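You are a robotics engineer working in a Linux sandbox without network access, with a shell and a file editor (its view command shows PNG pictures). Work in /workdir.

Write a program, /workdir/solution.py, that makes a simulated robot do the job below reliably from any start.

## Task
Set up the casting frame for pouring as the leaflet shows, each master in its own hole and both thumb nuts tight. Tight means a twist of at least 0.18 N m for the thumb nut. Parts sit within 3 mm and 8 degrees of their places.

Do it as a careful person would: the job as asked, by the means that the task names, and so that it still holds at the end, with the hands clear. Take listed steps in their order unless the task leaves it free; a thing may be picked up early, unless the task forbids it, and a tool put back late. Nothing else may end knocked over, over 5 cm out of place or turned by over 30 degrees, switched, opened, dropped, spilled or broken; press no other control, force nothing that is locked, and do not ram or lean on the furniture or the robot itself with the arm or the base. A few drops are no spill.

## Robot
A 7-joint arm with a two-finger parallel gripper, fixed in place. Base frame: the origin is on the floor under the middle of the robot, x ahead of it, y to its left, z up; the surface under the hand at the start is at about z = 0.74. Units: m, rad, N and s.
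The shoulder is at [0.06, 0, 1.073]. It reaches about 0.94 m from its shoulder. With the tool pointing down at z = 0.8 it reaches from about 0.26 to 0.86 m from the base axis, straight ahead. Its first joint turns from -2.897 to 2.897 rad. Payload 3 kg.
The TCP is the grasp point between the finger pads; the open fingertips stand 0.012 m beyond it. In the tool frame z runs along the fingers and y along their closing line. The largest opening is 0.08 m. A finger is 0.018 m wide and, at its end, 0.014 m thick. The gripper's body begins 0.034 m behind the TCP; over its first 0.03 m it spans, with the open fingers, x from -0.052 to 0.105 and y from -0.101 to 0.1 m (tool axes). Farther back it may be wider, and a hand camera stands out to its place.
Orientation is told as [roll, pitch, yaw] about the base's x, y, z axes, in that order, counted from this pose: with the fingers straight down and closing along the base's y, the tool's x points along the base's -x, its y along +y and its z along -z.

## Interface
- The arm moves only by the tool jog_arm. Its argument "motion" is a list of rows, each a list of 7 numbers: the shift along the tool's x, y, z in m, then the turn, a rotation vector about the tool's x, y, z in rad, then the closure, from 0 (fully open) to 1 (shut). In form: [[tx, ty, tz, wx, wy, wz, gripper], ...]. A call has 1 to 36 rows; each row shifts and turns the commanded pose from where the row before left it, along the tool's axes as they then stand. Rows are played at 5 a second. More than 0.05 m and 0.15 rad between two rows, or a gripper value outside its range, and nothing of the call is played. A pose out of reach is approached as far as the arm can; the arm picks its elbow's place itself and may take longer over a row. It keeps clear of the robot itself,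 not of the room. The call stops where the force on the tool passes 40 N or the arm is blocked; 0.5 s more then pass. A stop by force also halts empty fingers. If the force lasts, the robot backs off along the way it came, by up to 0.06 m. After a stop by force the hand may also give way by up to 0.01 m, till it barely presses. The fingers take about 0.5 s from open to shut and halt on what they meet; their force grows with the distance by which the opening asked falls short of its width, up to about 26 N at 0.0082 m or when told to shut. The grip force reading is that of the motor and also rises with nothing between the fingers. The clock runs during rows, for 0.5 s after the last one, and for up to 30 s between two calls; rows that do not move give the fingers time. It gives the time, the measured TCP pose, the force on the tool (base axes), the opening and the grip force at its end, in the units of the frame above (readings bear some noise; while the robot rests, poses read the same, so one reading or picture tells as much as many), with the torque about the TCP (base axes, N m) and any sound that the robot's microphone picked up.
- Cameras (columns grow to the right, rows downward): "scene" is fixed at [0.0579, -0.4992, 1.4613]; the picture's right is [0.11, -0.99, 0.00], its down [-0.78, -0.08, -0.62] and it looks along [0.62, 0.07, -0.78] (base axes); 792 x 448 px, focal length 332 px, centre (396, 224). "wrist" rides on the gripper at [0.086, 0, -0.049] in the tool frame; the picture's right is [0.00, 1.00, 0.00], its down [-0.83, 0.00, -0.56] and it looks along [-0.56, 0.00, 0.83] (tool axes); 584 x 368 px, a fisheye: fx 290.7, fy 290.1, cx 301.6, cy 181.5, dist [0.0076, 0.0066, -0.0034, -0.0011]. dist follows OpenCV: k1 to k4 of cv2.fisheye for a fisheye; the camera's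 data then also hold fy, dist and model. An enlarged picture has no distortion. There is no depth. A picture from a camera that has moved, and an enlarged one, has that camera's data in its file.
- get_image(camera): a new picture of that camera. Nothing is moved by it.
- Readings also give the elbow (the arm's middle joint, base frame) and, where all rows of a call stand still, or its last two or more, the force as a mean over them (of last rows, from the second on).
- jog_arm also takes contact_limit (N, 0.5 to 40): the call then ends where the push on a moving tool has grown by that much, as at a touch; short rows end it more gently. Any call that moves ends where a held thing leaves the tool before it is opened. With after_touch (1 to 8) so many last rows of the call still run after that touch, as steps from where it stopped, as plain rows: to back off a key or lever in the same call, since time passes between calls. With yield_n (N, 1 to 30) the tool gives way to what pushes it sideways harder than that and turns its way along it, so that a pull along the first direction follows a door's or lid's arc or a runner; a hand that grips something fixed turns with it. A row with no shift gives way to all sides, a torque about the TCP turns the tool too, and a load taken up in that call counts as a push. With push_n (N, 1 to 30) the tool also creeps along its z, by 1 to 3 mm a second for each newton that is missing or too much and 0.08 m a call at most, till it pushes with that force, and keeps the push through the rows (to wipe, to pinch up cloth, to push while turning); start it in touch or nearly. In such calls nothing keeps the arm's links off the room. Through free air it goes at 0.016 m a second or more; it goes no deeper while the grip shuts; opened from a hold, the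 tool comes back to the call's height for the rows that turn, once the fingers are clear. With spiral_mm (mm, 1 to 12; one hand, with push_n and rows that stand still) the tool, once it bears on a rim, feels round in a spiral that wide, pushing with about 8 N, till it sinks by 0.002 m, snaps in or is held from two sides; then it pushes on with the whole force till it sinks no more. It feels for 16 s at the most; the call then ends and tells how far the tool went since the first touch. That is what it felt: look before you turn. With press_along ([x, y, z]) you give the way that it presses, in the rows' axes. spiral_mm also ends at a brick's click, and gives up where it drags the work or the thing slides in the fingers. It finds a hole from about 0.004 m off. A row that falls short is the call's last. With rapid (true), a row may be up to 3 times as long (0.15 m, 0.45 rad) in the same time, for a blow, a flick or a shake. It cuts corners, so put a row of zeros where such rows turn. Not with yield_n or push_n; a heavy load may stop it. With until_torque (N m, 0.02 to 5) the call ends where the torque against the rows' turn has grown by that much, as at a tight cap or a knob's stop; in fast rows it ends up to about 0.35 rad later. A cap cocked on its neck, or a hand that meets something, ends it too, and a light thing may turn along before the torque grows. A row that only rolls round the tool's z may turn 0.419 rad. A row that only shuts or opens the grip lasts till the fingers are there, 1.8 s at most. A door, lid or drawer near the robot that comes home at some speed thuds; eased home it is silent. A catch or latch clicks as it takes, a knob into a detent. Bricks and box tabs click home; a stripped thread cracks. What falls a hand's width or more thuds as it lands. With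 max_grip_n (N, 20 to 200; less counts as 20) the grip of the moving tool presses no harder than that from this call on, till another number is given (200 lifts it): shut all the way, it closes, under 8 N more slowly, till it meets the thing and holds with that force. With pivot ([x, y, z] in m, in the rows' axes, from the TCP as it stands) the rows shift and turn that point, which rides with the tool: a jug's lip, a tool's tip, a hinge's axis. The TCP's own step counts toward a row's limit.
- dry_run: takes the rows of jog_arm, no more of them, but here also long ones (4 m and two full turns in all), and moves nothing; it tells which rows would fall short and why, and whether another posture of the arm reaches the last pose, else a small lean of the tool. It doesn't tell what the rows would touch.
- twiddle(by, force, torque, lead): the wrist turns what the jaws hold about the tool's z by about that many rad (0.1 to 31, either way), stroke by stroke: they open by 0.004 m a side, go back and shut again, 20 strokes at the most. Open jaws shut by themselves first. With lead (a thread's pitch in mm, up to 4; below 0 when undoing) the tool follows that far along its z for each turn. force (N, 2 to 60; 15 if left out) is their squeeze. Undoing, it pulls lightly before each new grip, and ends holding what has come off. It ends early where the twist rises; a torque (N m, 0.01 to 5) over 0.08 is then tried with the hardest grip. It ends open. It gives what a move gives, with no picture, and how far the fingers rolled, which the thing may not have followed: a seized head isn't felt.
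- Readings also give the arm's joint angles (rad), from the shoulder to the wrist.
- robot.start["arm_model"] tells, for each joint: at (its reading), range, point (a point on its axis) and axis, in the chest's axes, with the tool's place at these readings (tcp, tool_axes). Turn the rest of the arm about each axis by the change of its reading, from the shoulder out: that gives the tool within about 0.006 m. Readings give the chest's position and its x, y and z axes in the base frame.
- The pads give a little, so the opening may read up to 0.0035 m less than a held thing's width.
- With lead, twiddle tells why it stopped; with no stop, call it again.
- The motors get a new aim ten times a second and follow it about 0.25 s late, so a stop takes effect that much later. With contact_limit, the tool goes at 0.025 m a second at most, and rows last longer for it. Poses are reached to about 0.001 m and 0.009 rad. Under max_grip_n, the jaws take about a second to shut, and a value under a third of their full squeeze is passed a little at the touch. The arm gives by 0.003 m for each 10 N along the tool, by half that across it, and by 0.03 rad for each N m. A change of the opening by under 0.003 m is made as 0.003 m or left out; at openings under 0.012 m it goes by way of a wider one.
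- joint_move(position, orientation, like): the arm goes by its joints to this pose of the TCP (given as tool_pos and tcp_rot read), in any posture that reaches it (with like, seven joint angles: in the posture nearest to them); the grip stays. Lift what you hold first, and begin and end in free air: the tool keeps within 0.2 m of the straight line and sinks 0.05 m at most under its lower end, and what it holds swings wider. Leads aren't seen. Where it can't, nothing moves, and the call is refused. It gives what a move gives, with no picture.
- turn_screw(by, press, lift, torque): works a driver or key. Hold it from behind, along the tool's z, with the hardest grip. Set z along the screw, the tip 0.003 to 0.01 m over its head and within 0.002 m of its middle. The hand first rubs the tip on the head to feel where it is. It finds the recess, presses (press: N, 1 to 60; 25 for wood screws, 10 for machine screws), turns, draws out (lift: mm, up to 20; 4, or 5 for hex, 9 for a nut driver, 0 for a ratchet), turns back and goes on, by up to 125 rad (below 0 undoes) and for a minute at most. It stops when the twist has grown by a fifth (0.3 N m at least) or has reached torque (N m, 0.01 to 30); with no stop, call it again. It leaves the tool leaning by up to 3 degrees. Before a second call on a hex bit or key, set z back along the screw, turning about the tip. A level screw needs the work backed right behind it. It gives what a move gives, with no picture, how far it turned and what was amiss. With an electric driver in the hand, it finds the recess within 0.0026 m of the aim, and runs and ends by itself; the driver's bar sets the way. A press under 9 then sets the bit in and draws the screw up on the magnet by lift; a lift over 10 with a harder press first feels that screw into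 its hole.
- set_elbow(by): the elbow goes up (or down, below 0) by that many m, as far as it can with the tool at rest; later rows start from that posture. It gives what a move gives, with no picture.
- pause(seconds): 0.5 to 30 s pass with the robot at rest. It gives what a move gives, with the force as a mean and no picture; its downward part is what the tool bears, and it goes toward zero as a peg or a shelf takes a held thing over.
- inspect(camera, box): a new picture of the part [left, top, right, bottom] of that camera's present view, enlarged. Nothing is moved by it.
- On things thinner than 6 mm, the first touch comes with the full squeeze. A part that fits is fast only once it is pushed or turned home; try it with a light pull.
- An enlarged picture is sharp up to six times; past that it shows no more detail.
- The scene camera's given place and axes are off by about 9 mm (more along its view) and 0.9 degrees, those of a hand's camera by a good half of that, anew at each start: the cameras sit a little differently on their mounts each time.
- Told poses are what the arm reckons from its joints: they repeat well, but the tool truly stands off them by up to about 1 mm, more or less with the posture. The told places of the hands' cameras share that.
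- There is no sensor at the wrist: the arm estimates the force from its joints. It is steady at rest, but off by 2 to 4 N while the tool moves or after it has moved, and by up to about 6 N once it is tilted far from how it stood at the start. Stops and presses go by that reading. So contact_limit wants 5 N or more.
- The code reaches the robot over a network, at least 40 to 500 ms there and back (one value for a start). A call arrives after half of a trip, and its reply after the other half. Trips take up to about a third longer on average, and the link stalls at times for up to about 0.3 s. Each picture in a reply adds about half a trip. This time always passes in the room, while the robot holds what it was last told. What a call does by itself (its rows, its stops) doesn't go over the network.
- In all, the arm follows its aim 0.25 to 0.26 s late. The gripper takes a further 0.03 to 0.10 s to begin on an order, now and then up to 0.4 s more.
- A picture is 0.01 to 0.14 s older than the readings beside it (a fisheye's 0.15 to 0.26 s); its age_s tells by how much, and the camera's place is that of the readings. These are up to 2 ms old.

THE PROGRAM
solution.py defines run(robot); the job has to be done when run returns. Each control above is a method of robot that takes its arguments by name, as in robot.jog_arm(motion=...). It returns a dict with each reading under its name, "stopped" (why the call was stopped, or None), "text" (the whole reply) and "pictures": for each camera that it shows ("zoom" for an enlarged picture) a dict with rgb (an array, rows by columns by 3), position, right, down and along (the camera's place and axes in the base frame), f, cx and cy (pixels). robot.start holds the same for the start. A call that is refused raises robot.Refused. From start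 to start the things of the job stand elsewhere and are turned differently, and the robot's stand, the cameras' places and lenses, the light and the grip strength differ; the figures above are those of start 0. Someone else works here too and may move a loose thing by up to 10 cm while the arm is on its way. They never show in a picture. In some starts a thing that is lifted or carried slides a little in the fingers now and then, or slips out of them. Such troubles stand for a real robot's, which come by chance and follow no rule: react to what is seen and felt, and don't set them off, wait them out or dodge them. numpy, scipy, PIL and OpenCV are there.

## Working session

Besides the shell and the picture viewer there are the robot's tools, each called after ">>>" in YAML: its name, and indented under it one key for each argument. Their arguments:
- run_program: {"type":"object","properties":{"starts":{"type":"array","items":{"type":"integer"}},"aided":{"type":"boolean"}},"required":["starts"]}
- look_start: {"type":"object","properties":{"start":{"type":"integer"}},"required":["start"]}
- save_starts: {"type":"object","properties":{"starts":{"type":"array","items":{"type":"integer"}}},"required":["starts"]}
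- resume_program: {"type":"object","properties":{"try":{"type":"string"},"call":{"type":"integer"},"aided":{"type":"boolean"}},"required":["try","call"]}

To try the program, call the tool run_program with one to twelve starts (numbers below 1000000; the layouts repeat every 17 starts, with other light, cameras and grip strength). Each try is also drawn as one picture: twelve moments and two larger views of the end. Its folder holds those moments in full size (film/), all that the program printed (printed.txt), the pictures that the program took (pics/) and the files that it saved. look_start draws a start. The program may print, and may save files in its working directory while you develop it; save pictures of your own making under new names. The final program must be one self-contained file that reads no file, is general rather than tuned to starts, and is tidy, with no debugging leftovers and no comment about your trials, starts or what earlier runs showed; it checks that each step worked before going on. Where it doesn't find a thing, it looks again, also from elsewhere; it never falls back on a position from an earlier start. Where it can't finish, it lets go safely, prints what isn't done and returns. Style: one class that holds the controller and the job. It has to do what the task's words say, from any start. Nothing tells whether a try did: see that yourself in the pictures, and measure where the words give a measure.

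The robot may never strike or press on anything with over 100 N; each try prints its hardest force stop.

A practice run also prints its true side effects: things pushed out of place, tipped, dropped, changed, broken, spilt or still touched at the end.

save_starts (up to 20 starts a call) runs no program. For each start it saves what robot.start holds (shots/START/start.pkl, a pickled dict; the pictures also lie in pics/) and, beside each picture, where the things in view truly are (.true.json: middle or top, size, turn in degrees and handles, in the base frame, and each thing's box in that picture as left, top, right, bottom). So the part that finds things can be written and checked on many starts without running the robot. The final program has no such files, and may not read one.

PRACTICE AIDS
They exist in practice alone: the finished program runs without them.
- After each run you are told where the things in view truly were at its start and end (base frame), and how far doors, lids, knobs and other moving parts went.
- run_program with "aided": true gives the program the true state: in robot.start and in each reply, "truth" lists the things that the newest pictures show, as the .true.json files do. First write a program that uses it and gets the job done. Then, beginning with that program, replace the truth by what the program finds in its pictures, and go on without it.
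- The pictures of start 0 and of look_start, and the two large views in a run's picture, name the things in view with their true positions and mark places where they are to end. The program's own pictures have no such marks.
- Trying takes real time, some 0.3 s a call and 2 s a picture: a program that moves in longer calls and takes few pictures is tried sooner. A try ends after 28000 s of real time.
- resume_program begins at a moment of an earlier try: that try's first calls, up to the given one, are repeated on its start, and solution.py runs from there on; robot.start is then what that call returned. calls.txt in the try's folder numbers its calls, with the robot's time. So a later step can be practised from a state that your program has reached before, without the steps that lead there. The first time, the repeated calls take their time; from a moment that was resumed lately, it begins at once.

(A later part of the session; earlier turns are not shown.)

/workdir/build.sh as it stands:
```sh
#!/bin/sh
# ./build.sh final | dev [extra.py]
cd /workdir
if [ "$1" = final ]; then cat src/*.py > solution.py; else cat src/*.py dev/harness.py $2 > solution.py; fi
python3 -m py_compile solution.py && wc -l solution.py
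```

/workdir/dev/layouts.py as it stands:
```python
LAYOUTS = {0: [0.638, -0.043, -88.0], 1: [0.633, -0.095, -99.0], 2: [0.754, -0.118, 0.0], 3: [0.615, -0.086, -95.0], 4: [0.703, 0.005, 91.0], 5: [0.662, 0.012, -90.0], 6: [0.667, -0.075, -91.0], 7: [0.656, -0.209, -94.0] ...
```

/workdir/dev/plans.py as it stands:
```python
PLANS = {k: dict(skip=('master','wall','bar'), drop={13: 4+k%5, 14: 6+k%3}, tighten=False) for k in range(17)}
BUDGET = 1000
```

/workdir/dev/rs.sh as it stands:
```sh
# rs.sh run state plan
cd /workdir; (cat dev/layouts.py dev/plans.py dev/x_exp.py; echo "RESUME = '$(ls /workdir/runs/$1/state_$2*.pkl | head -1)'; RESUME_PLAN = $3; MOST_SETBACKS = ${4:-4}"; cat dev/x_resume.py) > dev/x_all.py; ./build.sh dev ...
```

```bash
cd /workdir && cat src/f_plan.py
```

```text
    # ---- Planning grasps

    def relief(self, centre, without=None, margins=(2, 6), size=500):
        """Height maps in mm cells of all that stands around a point, widened by a tight and by a roomy margin."""
        origin = np.r_[centre[:2] - size / 2 * MM, 0]
        heights = np.full((size, size), self.table, np.float32)
        if self.raised is not None:
            cells = (origin[:2] + np.stack(np.meshgrid(np.arange(size), np.arange(size)), -1) * MM - GRID[0, 0, :2]) / CELL
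            heights += PLATE_TOP * self.look_up(self.raised, cells, 0)
        things = [(part.pose, part.kind.skin) for part in self.parts if part is not without and part is not self.held]
        for placed, points in [*things, (self.plate, PLATE_SKIN), (self.leaflet, LEAFLET.skin)]:
            if placed is not None:
                points = carry(placed, points)
                cells = np.round((points - origin)[:, :2] / MM).astype(int)
                inside = ((cells >= 0) & (cells < size)).all(1)
                np.maximum.at(heights, (cells[inside, 1], cells[inside, 0]), points[inside, 2].astype(np.float32))
        return origin, [cv2.dilate(heights, cv2.getStructuringElement(cv2.MORPH_ELLIPSE, (2 * margin + 1,) * 2))
                        for margin in margins]

    @staticmethod
    def clearance(points, relief):
        """How high the lowest of each row of points is over the tight and over the roomy map."""
        origin, maps = relief
        columns, rows = np.moveaxis(np.clip(np.round((points - origin)[..., :2] / MM), 0, len(maps[0]) - 1).astype(int), -1, 0)
        return [(points[..., 2] - heights[rows, columns]).min(-1) for heights in maps]

    def hindrance(self, tools, openings, relief):
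        """For hands that come straight down to these poses: 0 with room to spare, more if tight, infinite if they hit."""
        costs = np.zeros(len(tools))
        for first in range(0, len(tools), 200):
            some = slice(first, first + 200)
            points = (HAND + openings[some, None, None] * HAND_TRAVEL) @ tools[some, :3, :3].transpose(0, 2, 1) + tools[some, None, :3, 3]
            tight, roomy = self.clearance(points, relief)
            body = self.clearance(points[:, -len(BODY):], relief)[1]
            squeeze = np.interp(roomy / MM, (0, 1.2, 4), (1.2, 0.4, 0)) + np.interp(body / MM, (2, 9), (0.8, 0))
            costs[some] = np.where((tight > 1.2 * MM) & (body > 2 * MM), squeeze, np.inf)
        return costs

    def effort(self, tools, openings, relief):
        """The hindrance of these tool poses, with a cost for lean and for postures near the arm's limits."""
        costs = self.hindrance(tools, openings, relief)
        free = np.flatnonzero(np.isfinite(costs) & (tools[:, 2, 2] < 0.1))
        costs[np.setdiff1d(np.arange(len(tools)), free)] = np.inf
        if len(free):
            angles, reached = self.postures(tools[free])
            _, _, axes, points = self.links(angles)
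            for aside in -0.06, 0, 0.06:
                reached &= self.clearance(WRIST + (points + aside * axes)[:, 5:6], relief)[1] > 0
            strain = 0.25 * np.abs(angles[:, 6] + 0.3) + 2 * np.maximum(0, 1.0 - angles[:, 3]) + np.arccos(-tools[free, 2, 2].clip(-1, 1))
            costs[free] += np.where(reached, strain, np.inf)
        return costs

    @staticmethod
    def grasp(contact, yaw, pitch, depth, width, cost, lean=0.0, aside=0.0):
        """A grasp in a part's frame that meets the contact point this far beyond and beside the TCP."""
        tool = upright(contact, yaw) @ pose(turn=(0, pitch, 0)) @ pose(turn=(lean, 0, 0)) @ FINGERS_DOWN @ pose((aside, 0, -depth))
        return SimpleNamespace(tool=tool, contact=np.array(contact), width=width, cost=cost + abs(pitch) + 100 * abs(aside))

    @staticmethod
    def bulges(points):
        """Where pads that close along y would meet a figure squarely: the middle, the width and a cost for each place."""
        found = []
        for level in np.arange(52, 6, -1.5) * MM:
            band = points[np.abs(points[:, 2] - level) < 4 * MM]
            if len(band) < 30:
                continue
            sinkings = [(side * band[:, 1]).max() - side * band[:, 1] for side in (1, -1)]
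            left, right = (band[sinking < 0.3 * MM].mean(0) for sinking in sinkings)
            small, large = sorted((sinking < MM).sum() for sinking in sinkings)
            contact, width, skew = (left + right) / 2, left[1] - right[1], norm((left - right)[[0, 2]])
            if width > 10 * MM and skew < 0.3 * width and abs(contact[2] - level) < 2 * MM:
                doubtful = skew > 0.25 * width or large > 2.5 * small
                found.append((contact, width, 6 * skew / width + 6 * MM / width + 4 / small + 3 * doubtful))
        found.sort(key=lambda bulge: bulge[2] > 3)
        distinct = []
        for bulge in found:
            if all(abs(bulge[0][2] - other[0][2]) > 2.5 * MM for other in distinct):
                distinct.append(bulge)
        return distinct

    @staticmethod
    def fits_between(shape, grasp):
        """Whether nothing of a small part meets the fingers before the grasp's contact points do, or meets the palm."""
        x, y, z = carry(inverse(grasp.tool), shape.skin).T
        between = (np.abs(x) < 10 * MM) & (z < 12.5 * MM)
        return z.min() > -31 * MM and (np.abs(y) - 5 * MM * (z < -7 * MM))[between].max() < grasp.width / 2 + 0.6 * MM

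    def figure_grasps(self, shape, yaws, pitches, asides, depths, worst):
        """Grasps whose pads meet a master or a nut at two opposite bulges and nowhere else."""
        grasps = []
        for yaw in np.radians(yaws):
            bulges = self.bulges(carry(upright((0, 0, 0), -yaw * bool(shape.turns)), shape.skin))
            grasps += [self.grasp(carry(upright((0, 0, 0), yaw), contact), yaw, np.radians(pitch), depth * MM, width,
                                  cost + 0.06 * abs(depth - 3), aside=aside * MM)
                       for (contact, width, cost), pitch, aside, depth in product(bulges, pitches, asides, depths)
                       if cost < worst and contact[2] < shape.highest_grip]
        return [grasp for grasp in grasps if self.fits_between(shape, grasp)]

    def wall_grasps(self, shape):
        """Grasps by the faces at the top, and, for a wall that lies flat, by the long edges."""
        top, ways, end = 2 * shape.middle[2], (0, np.pi), (shape.radius - 6 * MM) // (9 * MM)
        choices = product(np.arange(-end, end + 1) * 9 * MM, ways, np.radians(PITCHES), (0, 4 * MM), (0, -0.06, 0.06))
        return ([self.grasp((x, 0, top - 4 * MM), yaw, pitch, depth, 6 * MM,
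                            25 * abs(x) + 100 * depth + 3 * abs(pitch) + 40 * abs(lean), lean)
                 for x, yaw, pitch, depth, lean in choices]
                + [self.grasp((x * MM, 0, top / 2), yaw, 0, 10.4 * MM, top, abs(x) / 30, lean)
                   for x, yaw, lean in product((0, -15, 15, -30, 30), ways, (-np.pi / 2, np.pi / 2))])

    def grasps(self, part):
        """The grasps for a part. For a small one that lies, they are those whose closing line is about level."""
        shape = part.kind
        level = round(np.degrees(np.arctan2(*part.pose[2, 1::-1]))) if shape.small and tilt_of(part.pose) > 0.5 else None
        if (part.name, level) not in self.known_grasps:
            if shape.family == "wall":
                grasps = self.wall_grasps(shape)
            elif shape.family == "bar":
                choices = product(np.arange(-45, 46, 15) * MM, (0, np.pi), np.radians(PITCHES[:7]), (7.5 * MM, 10 * MM))
                grasps = [self.grasp((x, 0, 6 * MM), yaw, pitch, depth, 20 * MM, 40 * abs(x) + 100 * depth)
                          for x, yaw, pitch, depth in choices]
            elif level is None:
                grasps = self.figure_grasps(shape, range(0, 360, 15), PITCHES, (0,), (2, 5, 7.5, 9), 3)
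            else:
                grasps = [grasp for side in (1, -1) for grasp in self.figure_grasps(
                    shape, level + 90 - 90 * side + np.array([0, -7, 7]), side * np.arange(20, 182, 7), (0, -5.5, 5.5), (3, 7.5, 9.5), 9)]
            self.known_grasps[part.name, level] = grasps
        return self.known_grasps[part.name, level]

    def parking_spots(self, part):
        """Bare places on the table, within easy reach, the roomiest and nearest first."""
        bare = self.bare.copy()
        for other in self.parts:
            if other.pose is not None and other is not self.held:
                columns, rows = np.round((carry(other.pose, other.kind.skin) - GRID[0, 0])[:, :2].T / CELL).astype(int)
                bare[rows.clip(0, len(bare) - 1), columns.clip(0, bare.shape[1] - 1)] = 0
        room = cv2.distanceTransform(bare, cv2.DIST_L2, 5) * CELL
        distance = norm(GRID - SHOULDER)
        strain = np.maximum(np.abs(distance - 0.58) - 0.1, 0)
        merit = np.minimum(room, 0.13) - 0.06 * norm((GRID - part.pose[:3, 3])[..., :2]) - 0.5 * strain
        merit[(room < 35 * MM) | (distance < 0.36) | (distance > 0.76)] = -np.inf
        spots = []
        while len(spots) < 8 and np.isfinite(merit).any():
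            spots.append(GRID[np.unravel_index(merit.argmax(), merit.shape)])
            merit[norm(GRID - spots[-1]) < 0.08] = -np.inf
        return spots

    def parking_poses(self, part, attitude):
        """For each parking spot, the poses in which a part would rest there in this attitude, turned all useful ways."""
        shape = part.kind
        attitude = pose(turn=turn_of(attitude)) @ pose(-shape.middle)
        lift = self.table - carry(attitude, shape.corners)[:, 2].min()
        for spot in self.parking_spots(part):
            poses = np.array([upright(spot + lift * UP, yaw) @ attitude for yaw in np.arange(24) * np.pi / 12])
            relief = self.relief(spot, part)
            points = np.array([carry(placed, shape.skin[::7]) for placed in poses])
            free = (self.clearance(points, relief)[1] > -MM) & self.look_up(self.bare, (points - GRID[0, 0])[..., :2] / CELL, 0).all(1)
            if free.any() and tilt_of(attitude) > 0.5:
                counts = self.righting_grasps(part, poses, relief) * free
                free &= counts >= (0.8 if shape.small else 0.4) * counts.max()
            if free.any():
                yield poses[free], relief

    def righting_grasps(self, part, poses, relief):
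        """For each pose of a part on its side, how many grasps from towards its top the arm could make."""
        grasps = [grasp for grasp in self.grasps(part)
                  if grasp.tool[2, 2] < -0.3 and carry(poses[0] @ grasp.tool, HAND[::9])[:, 2].min() > self.table]
        grasps = grasps[::len(grasps) // 60 + 1]
        if not grasps:
            return np.zeros(len(poses))
        tools = np.array([placed @ grasp.tool for placed in poses for grasp in grasps])
        costs = self.effort(tools, np.tile([grasp.width + RELEASE for grasp in grasps], len(poses)), relief)
        return np.isfinite(costs).reshape(len(poses), -1).sum(1)

    def best_pairing(self, grasps, costs, goals, relief):
        """The cheapest grasp and goal with which the hand has room at the goal, or None."""
        order = np.argsort(costs)[:np.isfinite(costs).sum()]
        batch = max(1, 500 // len(goals))
        for first in range(0, len(order), batch):
            some = order[first:first + batch]
            tools = np.array([goal @ grasps[index].tool for index in some for goal in goals])
            openings = np.repeat([grasps[index].width + RELEASE for index in some], len(goals))
            totals = self.effort(tools, openings, relief).reshape(len(some), -1) + costs[some, None]
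            if np.isfinite(totals).any():
                row, column = np.unravel_index(totals.argmin(), totals.shape)
                return grasps[some[row]], goals[column]
        return None

    def grasp_costs(self, part):
        """What each grasp costs where the part is now; those like one that was tried before cost more."""
        grasps = self.grasps(part)
        tools, widths = np.array([grasp.tool for grasp in grasps]), np.array([grasp.width for grasp in grasps])
        overhang = 16 * MM * np.tan(np.arcsin(min(abs(part.pose[2, 1]), 0.85))) * (part.kind.family == "wall")
        openings = np.minimum(widths + RELEASE + MM + 2 * overhang, 0.08)
        costs = self.effort(part.pose @ tools, openings, self.relief(part.pose[:3, 3])) + [grasp.cost for grasp in grasps]
        for tried in part.tried:
            near = norm(np.array([grasp.contact for grasp in grasps]) - tried.contact) < 3 * MM
            costs += 0.4 * (near & (np.abs(tools[:, :3, 1] @ tried.tool[:3, 1]) > 0.93))
        return costs

    def plan_placing(self, part, costs):
        """A grasp that suits both where the part is and its place in the frame, with that place; or None."""
        shape, grasps, place = part.kind, self.grasps(part), self.plate @ part.place
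        twins = np.array([place @ upright((0, 0, 0), spin) for spin in np.linspace(0, 2 * np.pi, shape.turns or 24, endpoint=False)])
        steep = np.array([-grasp.tool[2, 2] for grasp in grasps]) > (0.99 if shape.family == "nut" else 0.8)
        return self.best_pairing(grasps, np.where(steep, costs, np.inf), twins, self.relief(place[:3, 3], part))

    def choose_hinge(self, part):
        """Gives a nut that lies upside down the slightest tilt, towards the side from which the leaning hand gets at it best."""
        def cost(placed):
            part.pose = placed
            return (self.grasp_costs(part) + [20 * (grasp.tool[2, 2] > 0.72) for grasp in self.grasps(part)]).min()

        middle, over = carry(part.pose, part.kind.middle), pose(turn=(0, np.pi - 0.003, 0)) @ pose(-part.kind.middle)
        part.pose = min((upright(middle, yaw) @ over for yaw in np.arange(12) * np.pi / 6), key=cost)

    @staticmethod
    def rests(part):
        """The attitudes in which a part may be set down, best first, each with the swivel between the pads that it takes."""
        yield np.eye(4), 0
        if part.kind.small:
            yield np.eye(4), SWIVEL
        if part.kind.family == "wall" and abs(part.pose[2, 1]) > 0.7:
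            yield pose(turn=(0, np.pi / 2, 0)), 0
        if part.kind.small and tilt_of(part.pose) > 1.85:
            hinge = np.cross(part.pose[:3, 2], UP)
            yield pose(turn=hinge / (norm(hinge) + 1e-12) * (tilt_of(part.pose) - 1.72)) @ part.pose, 0
        yield part.pose, 0

    @staticmethod
    def swivelled(grasp, angle):
        """What becomes of a grasp when the part's top swivels towards the hand by this angle."""
        turn = -np.sign(grasp.tool[2, 0]) * angle * grasp.tool[:3, 1]
        return SimpleNamespace(tool=about(grasp.contact, turn) @ grasp.tool, width=grasp.width, first=grasp)

    def plan_parking(self, part, grasps, costs):
        """A grasp and the pose at a roomy spot in which the part is to meet the table; or None."""
        grasps, costs = [grasp for grasp, cost in zip(grasps, costs) if np.isfinite(cost)], costs[np.isfinite(costs)]
        for attitude, swivel in self.rests(part):
            ends = [self.swivelled(grasp, swivel) for grasp in grasps]
            allowed = [carry(pose(turn=turn_of(attitude)), -end.tool[:3, 2])[2] > -0.1
                       and (swivel == 0 or self.fits_between(part.kind, end)) for end in ends]
            for poses, relief in islice(self.parking_poses(part, attitude), 4 * any(allowed)):
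                pairing = self.best_pairing(ends, np.where(allowed, costs, np.inf), poses, relief)
                if pairing:
                    end, goal = pairing
                    return end.first, goal @ end.tool @ inverse(end.first.tool)
        return None

    def free_run(self, points, way, centre, without, longest):
        """How far these points of a thing can slide this way, short of running into something. They may graze it."""
        origin, (heights,) = self.relief(centre, without, margins=(1,))
        cores = origin, [cv2.erode(heights, np.ones((5, 5))) - 2 * MM]
        runs = np.arange(0, longest + 7 * MM, 2 * MM)
        inside = self.clearance((points + runs[:, None, None] * way)[:, :, None], cores)[0] < 0
        blocked = (inside & ~inside[0]).any(1)
        return runs[blocked.argmax()] - 6 * MM if blocked.any() else longest

    def hooks(self, points, middle, yaw, opening, lowest):
        """Poses of the fingers just behind these points of a thing, from which they would draw it along a heading.

        Shut fingers may also go edge first, as they are narrower that way.
        """
        frame = upright((*middle[:2], self.table), yaw)
        along, across, height = carry(inverse(frame), points).T
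        asides = np.arange(-120, 121, 15) if opening else np.arange(-12, 13, 4)
        hooks = []
        for aside, lift, pitch in product(asides * MM, np.arange(lowest, height.max(), 4 * MM), np.radians(PITCHES[::2])):
            met = (np.abs(across - aside) < opening / 2 + 14 * MM) & (height > lift + 2 * MM)
            if met.any():
                behind = ((height - lift) * np.tan(pitch) - along)[met].max() + 7 * MM
                edge, cost = carry(frame, (-behind, aside, lift)), (20 if opening else 100) * abs(aside) + 80 * lift
                hooks += [self.grasp(edge, yaw + turn, side * pitch, 12 * MM, opening, cost, aside=side * 9 * MM)
                          for side, turn in ((1, 0), (-1, np.pi))]
                if not opening and not pitch and abs(aside) < 9 * MM:
                    hooks += [self.grasp(edge - 14 * MM * heading(yaw), yaw + turn, 0, 12 * MM, 0, 2 * cost)
                              for turn in (-np.pi / 2, np.pi / 2)]
        return hooks

    def plan_raking(self, part):
        """A pose behind a loose part, the pull that draws it nearer and into the open, and the fingers' opening; or None.

        The bar on its side is hooked high, so that it tips over.
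        """
        def merit(points):
            return self.look_up(room, (points - others[0])[:, :2] / MM, 0).mean() - max(0, abs(polar(points.mean(0))[1] - 0.58) - 0.12)

        shape = part.kind
        if tilt_of(part.pose) < 0.2 and part.pose[2, 3] > self.table + 3 * MM:
            return None
        tipping = shape.family == "bar" and abs(part.pose[2, 1]) > 0.7
        middle, points = carry(part.pose, shape.middle), carry(part.pose, shape.skin[::len(shape.skin) // 1500 + 1])
        everything, others = self.relief(middle), self.relief(middle, part)
        bare = others[1][0] < self.table + MM
        room = np.minimum((ndimage.distance_transform_edt(bare) - ndimage.distance_transform_edt(~bare)) * MM, 0.04)
        pulls = []
        for yaw in yaw_of(part.pose) + np.radians((90, 270) if tipping else np.arange(0, 360, 15 if shape.small else 90)):
            run = self.free_run(points, heading(yaw), middle, part, 50 * MM)
            if run > 12 * MM:
                pulls.append((merit(points + run * heading(yaw)), yaw, (run + 7 * MM) * heading(yaw)))
        pulls.sort(key=lambda pull: -pull[0])
        gainful = sum(pull[0] > merit(points) - MM for pull in pulls)
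        for _, yaw, pull in pulls[:max(gainful, len(pulls) // 2 + 1)]:
            opening = RAKE * (np.ptp(points @ heading(yaw + np.pi / 2)) > 0.1)
            hooks = self.hooks(points, middle, yaw, opening, (14 if tipping else 3) * MM)
            tools, openings = np.array([hook.tool for hook in hooks]), np.full(len(hooks), opening)
            costs = self.effort(tools, openings, everything) + [hook.cost for hook in hooks]
            for share in 0.2, 0.4, 0.6, 0.8, 1:
                free = np.isfinite(costs)
                costs[free] += self.hindrance(shifted(tools[free], share * pull), openings[free], others) / 5
            if np.isfinite(costs).any():
                return tools[costs.argmin()], pull, opening
        return None

    def sliding_route(self, part):
        """The shifts, in steps of a centimetre, by which a wall that lies gets to where it can be grasped by its edges."""
        shape, middle = part.kind, carry(part.pose, part.kind.middle)
        flat = (upright((*middle[:2], self.table + 3 * MM), yaw_of(part.pose))
                @ pose(turn=(np.sign(part.pose[2, 1]) * np.pi / 2, 0, 0)) @ pose(-shape.middle))
        shifts = np.stack(np.meshgrid(*[np.arange(-30, 31) * 10 * MM] * 2, [0]), -1)[:, :, 0]
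        relief = self.relief(middle, part, size=900)
        overlap = (self.clearance((carry(flat, shape.skin[::47]) + shifts[:, :, None])[..., None, :], relief)[0] < -MM).mean(-1)
        distance = norm((middle + shifts - SHOULDER)[..., :2])
        tolls = np.where(overlap < overlap[30, 30] + 0.015, 1 + 100 * overlap + 100 * np.maximum(0, distance - 0.75), np.inf)
        totals = np.where(norm(shifts) < MM, 0, np.inf)
        for _ in range(70):
            totals = np.minimum(totals, ndimage.minimum_filter(totals, 3) + tolls)
        ends = np.isfinite(totals) & (overlap == 0) & (norm(shifts) > 15 * MM) & (np.abs(distance - 0.58) < 0.2)
        ends &= self.look_up(cv2.dilate(self.bare, np.ones((19, 19))), (middle + shifts - GRID[0, 0])[..., :2] / CELL, 0) > 0
        tools = np.array([flat @ grasp.tool for grasp in self.grasps(part) if (flat @ grasp.tool)[2, 2] < -0.99])
        for maps, cell in product((self.relief(middle, part, (9, 9), 900), relief), np.argwhere(ends)[np.argsort(totals[ends])]):
            if np.isfinite(self.effort(shifted(tools, shifts[tuple(cell)]), np.full(len(tools), 0.08), maps)).sum() >= 3:
                route, totals = [], np.pad(totals, 1, constant_values=np.inf)
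                while totals[tuple(cell + 1)] > 0:
                    route.append(shifts[tuple(cell)])
                    cell = cell + np.unravel_index(totals[cell[0]:cell[0] + 3, cell[1]:cell[1] + 3].argmin(), (3, 3)) - 1
                return route[::-1]
        return []

    def plan_dragging(self, part):
        """A pose of the parted fingertips over a wall that lies, and the shifts along which they are to slide it; or None."""
        shape, route = part.kind, self.sliding_route(part)
        middle = carry(part.pose, shape.middle)
        choices = product((0, -0.4 * shape.radius, 0.4 * shape.radius), (6 * MM, 10 * MM, 14 * MM),
                          np.arange(8) * np.pi / 4, np.radians(PITCHES[:5]))
        presses = [self.grasp(middle + x * part.pose[:3, 0] + lift * UP, yaw_of(part.pose) + yaw, pitch, 12 * MM, RAKE / 2,
                              30 * abs(x) + 20 * lift + 0.3 * abs(np.cos(yaw))) for x, lift, yaw, pitch in choices]
        tools, openings = np.array([press.tool for press in presses]), np.full(len(presses), RAKE / 2)
        costs = self.effort(tools, openings, self.relief(middle)) + [press.cost for press in presses]
        others = self.relief(middle, part, size=900)
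        for count in range(2, len(route) + 2, 2):
            further = costs + self.effort(shifted(tools, route[:count][-1]), openings, others) / len(route)
            if not np.isfinite(further).any():
                route = route[:count - 2]
                break
            costs = further
        return (tools[costs.argmin()], route) if route else None
```

```bash
cd /workdir && cp -r src bak/c14_1 && cat dev/x_resume.py && sh dev/rs.sh 035_start1064 0378_advance "dict(skip=('nut','bar'),tighten=False)" 4
```

```text
def run(robot):
    folder = RESUME.rsplit('/', 1)[0]
    proxy = Proxy(robot); proxy.start = pickle.load(open(folder + '/start.pkl', 'rb')); pickle.dump(proxy.start, open('start.pkl', 'wb'))
    s = Dev(proxy); d = pickle.load(open(RESUME, 'rb')); restore(s, d); proxy.n = d['n']; s.reading = robot.start
    for p in s.parts: p.moves = 0
    vars(EXP).update(RESUME_PLAN)
    try: s.work()
    except Exception: traceback.print_exc(file=LOG); LOG.flush(); raise
    log(s, 'END real %.0f' % (time.time() - T0))
2141 solution.py
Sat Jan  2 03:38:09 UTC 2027
```

>>> resume_program:
  try: "035_start1064"
  call: 378

```text
start 1064: the program ran to its end; ended at 959 s after 169 calls; force stops 0; side effects: none; picture: runs/037_start1064/film.png
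truly, at the start (base frame, m): casting plate middle [0.66, 0.015, 0.794], turned -90.0 degrees; locating cone middle [0.771, -0.011, 0.754], turned 167.0 degrees; owl master middle [0.472, -0.331, 0.77], turned 154.0 degrees; cat master middle [0.797, -0.376, 0.768], turned -157.0 degrees; rabbit master middle [0.663, -0.385, 0.767], turned -173.0 degrees; penguin master middle [0.413, -0.107, 0.767], turned 104.0 degrees; mushroom master middle [0.71, -0.185, 0.765], turned 97.0 degrees; pawn master middle [0.557, 0.133, 0.769], turned -100.0 degrees; locating cone middle [0.455, -0.062, 0.754], turned -78.0 degrees; long wall middle [0.551, 0.304, 0.782], turned -89.0 degrees; short wall middle [0.455, 0.303, 0.782], turned -89.0 degrees; long wall middle [0.599, 0.304, 0.782], turned -89.0 degrees; short wall middle [0.503, 0.303, 0.782], turned -89.0 degrees; clamp bar middle [0.824, -0.295, 0.746], turned -168.0 degrees; thumb nut middle [0.513, 0.045, 0.747], turned -144.0 degrees; thumb nut middle [0.403, 0.047, 0.747], turned -72.0 degrees
truly, at the end (base frame, m): casting plate middle [0.66, 0.015, 0.794], turned -90.0 degrees; locating cone middle [0.64, 0.069, 0.764], turned 163.0 degrees; owl master middle [0.639, 0.033, 0.779], turned -90.0 degrees; cat master middle [0.641, -0.005, 0.777], turned -90.0 degrees; rabbit master middle [0.642, -0.039, 0.776], turned -90.0 degrees; penguin master middle [0.681, 0.069, 0.777], turned -90.0 degrees; mushroom master middle [0.68, 0.032, 0.774], turned -88.0 degrees; pawn master middle [0.68, -0.003, 0.779], turned -69.0 degrees; locating cone middle [0.68, -0.039, 0.764], turned -49.0 degrees; long wall middle [0.705, 0.016, 0.785], turned -90.0 degrees; short wall middle [0.66, -0.064, 0.785], turned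 180.0 degrees; long wall middle [0.615, 0.016, 0.785], turned -90.0 degrees; short wall middle [0.661, 0.094, 0.785], turned 180.0 degrees; clamp bar middle [0.824, -0.295, 0.746], turned -168.0 degrees; thumb nut middle [0.513, 0.045, 0.747], turned -144.0 degrees; thumb nut middle [0.403, 0.047, 0.747], turned -72.0 degrees
The casting frame is set up.
```

```bash
cd /workdir && cut -c1-200 runs/037_start1064/log.txt | grep -v " lower False\| fit v\|fit_plate\|empty_hand\|is_home True" | head -70
```

```text
 674.2 #378  ===== long wall move 0 8 real 305
 684.5 #384  fit_anew v1 [551.9 303.3 746.1 y90.6 t0.2] 0.89
 684.5 #384  plan_placing at [ 9.  0. 68.] pitch 0 w 6.0 goal [706.6 14.2 748.4 y89.9 t0.0]
 701.4 #394  pick width 5.6 force [-1.0, 0.2, -1.4] [ 9.5 -0.  68. ] [-0.   0.3 -0. ]
 705.7 #396  measure_held [ 9.1  0.1 76.1] [ 0.  -0.  -0.1]
 712.3 #402  measure_held [ 8.8  0.1 76.1] [ 0.  -0.3 -0.1]
 719.1 #406       ! jog_arm stopped in row 14: the force on the tool changed by as much  force: [-1.2, 1.6, 0.2] wrist_torque: [-0.3, 0.01, 0.07] width: 0.0055
 719.1 #406  insert [-0.1 -1.0 -1.0 y0.1 t0.1]
 724.5 #410  ===== long wall move 1 8 real 353
 734.2 #416  fit_anew v9 [706.2 13.6 749.0 y-90.1 t0.3] 0.91
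 734.2 #416  ===== long wall move 0 9 real 360
 744.8 #422  fit_anew v12 [599.6 303.8 745.7 y90.5 t0.2] 0.87
 744.8 #422  plan_placing at [-9.  0. 72.] pitch 0 w 6.0 goal [615.5 14.5 748.4 y89.9 t0.0]
 758.6 #432  pick width 5.5 force [-0.6, 1.1, -1.3] [-9.2 -0.  72.4] [-0.   0.1 -0. ]
 762.7 #434  measure_held [-9.1  0.1 72.4] [-0.   0.1 -0.1]
 769.7 #440  measure_held [-9.1  0.1 72.4] [ 0.   0.1 -0.1]
 776.2 #444       ! jog_arm stopped in row 14: the force on the tool changed by as much  force: [0.8, 0.0, 1.1] wrist_torque: [-0.14, 0.14, 0.17] width: 0.0055
 776.2 #444  insert [0.2 -0.1 -0.1 y-0.2 t0.2]
 781.8 #448  ===== long wall move 1 9 real 405
 791.1 #454  fit_anew v20 [615.9 13.9 749.2 y-90.1 t0.2] 0.89
 791.1 #454  ===== review
 800.3 #460  review []
 800.3 #460  ===== short wall move 0 10 real 418
 810.6 #464       ! joint_move  force: [0.9, 0.5, -1.7] wrist_torque: [-0.2, 0.15, 0.12] width: 0.0658 joint angles: [-0.873, 0.0, 1.487, 2.396, -0.122, 0.803, -0.951]
 810.6 #464  change_posture 
 824.6 #472       ! joint_move  force: [-0.2, -0.2, -0.2] wrist_torque: [-0.04, 0.0, 0.07] width: 0.0658 joint angles: [0.449, 0.0, 0.239, 2.398, 0.12, 0.801, 0.951]
 824.6 #472  change_posture 
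 825.9 #474  fit_anew v26 [455.8 302.2 745.7 y90.6 t0.3] 0.95
 825.9 #474  plan_placing at [18.  0. 72.] pitch 0 w 6.0 goal [661.1 -65.3 748.4 y-0.1 t0.0]
 842.5 #484  pick width 5.3 force [-0.1, 1.0, -1.3] [17.9  0.  72.3] [ 0. -0.  0.]
 847.6 #486  measure_held [18.3  0.1 72.3] [-0.   0.2 -0.1]
 852.6 #491  measure_held [18.3  0.1 72.3] [-0.   0.2 -0.1]
 870.5 #496       ! jog_arm stopped in row 30: the force on the tool changed by as much  force: [-0.6, 0.6, 0.6] wrist_torque: [-0.16, 0.05, 0.19] width: 0.0053
 870.5 #496  insert [0.2 0.7 0.4 y-0.4 t0.3]
 876.1 #500  ===== short wall move 1 10 real 491
 886.2 #506  fit_anew v34 [661.4 -66.4 748.3 y-0.2 t1.5] 0.91
 886.2 #506  ===== short wall move 0 11 real 498
 897.6 #512  fit_anew v37 [504.0 302.8 745.4 y90.5 t0.4] 0.96
 897.6 #512  plan_placing at [18.  0. 72.] pitch 0 w 6.0 goal [661.2 93.8 748.4 y0.0 t0.0]
 911.9 #522  pick width 5.3 force [-0.5, -0.2, -2.7] [17.8 -0.  72.5] [-0.   0.2 -0. ]
 916.3 #524  measure_held [18.1  0.1 72.4] [-0.   0.3 -0.1]
 921.2 #529  measure_held [18.1  0.1 72.4] [-0.   0.3 -0.1]
 939.0 #534       ! jog_arm stopped in row 30: the force on the tool changed by as much  force: [-0.7, 0.8, 1.5] wrist_torque: [-0.27, 0.08, 0.24] width: 0.0053
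 939.0 #534  insert [-0.0 -0.5 0.0 y-0.3 t0.2]
 944.7 #538  ===== short wall move 1 11 real 565
 954.8 #544  fit_anew v45 [661.6 96.4 748.5 y-0.1 t1.7] 0.89
 954.8 #544  ===== stand_clear
 958.7 #547  stand_clear long wall [0.8 -0.2 0.6 y-0.1 t0.4] long wall [0.4 0.4 0.7 y0.0 t0.2] short wall [0.2 -1.2 -0.1 y-0.2 t1.5] short wall [-0.1 2.1 0.1 y-0.0 t1.7]
 958.7 #547  END real 573
```

```bash
cd /workdir && ./build.sh dev
```

```text
2082 solution.py
```

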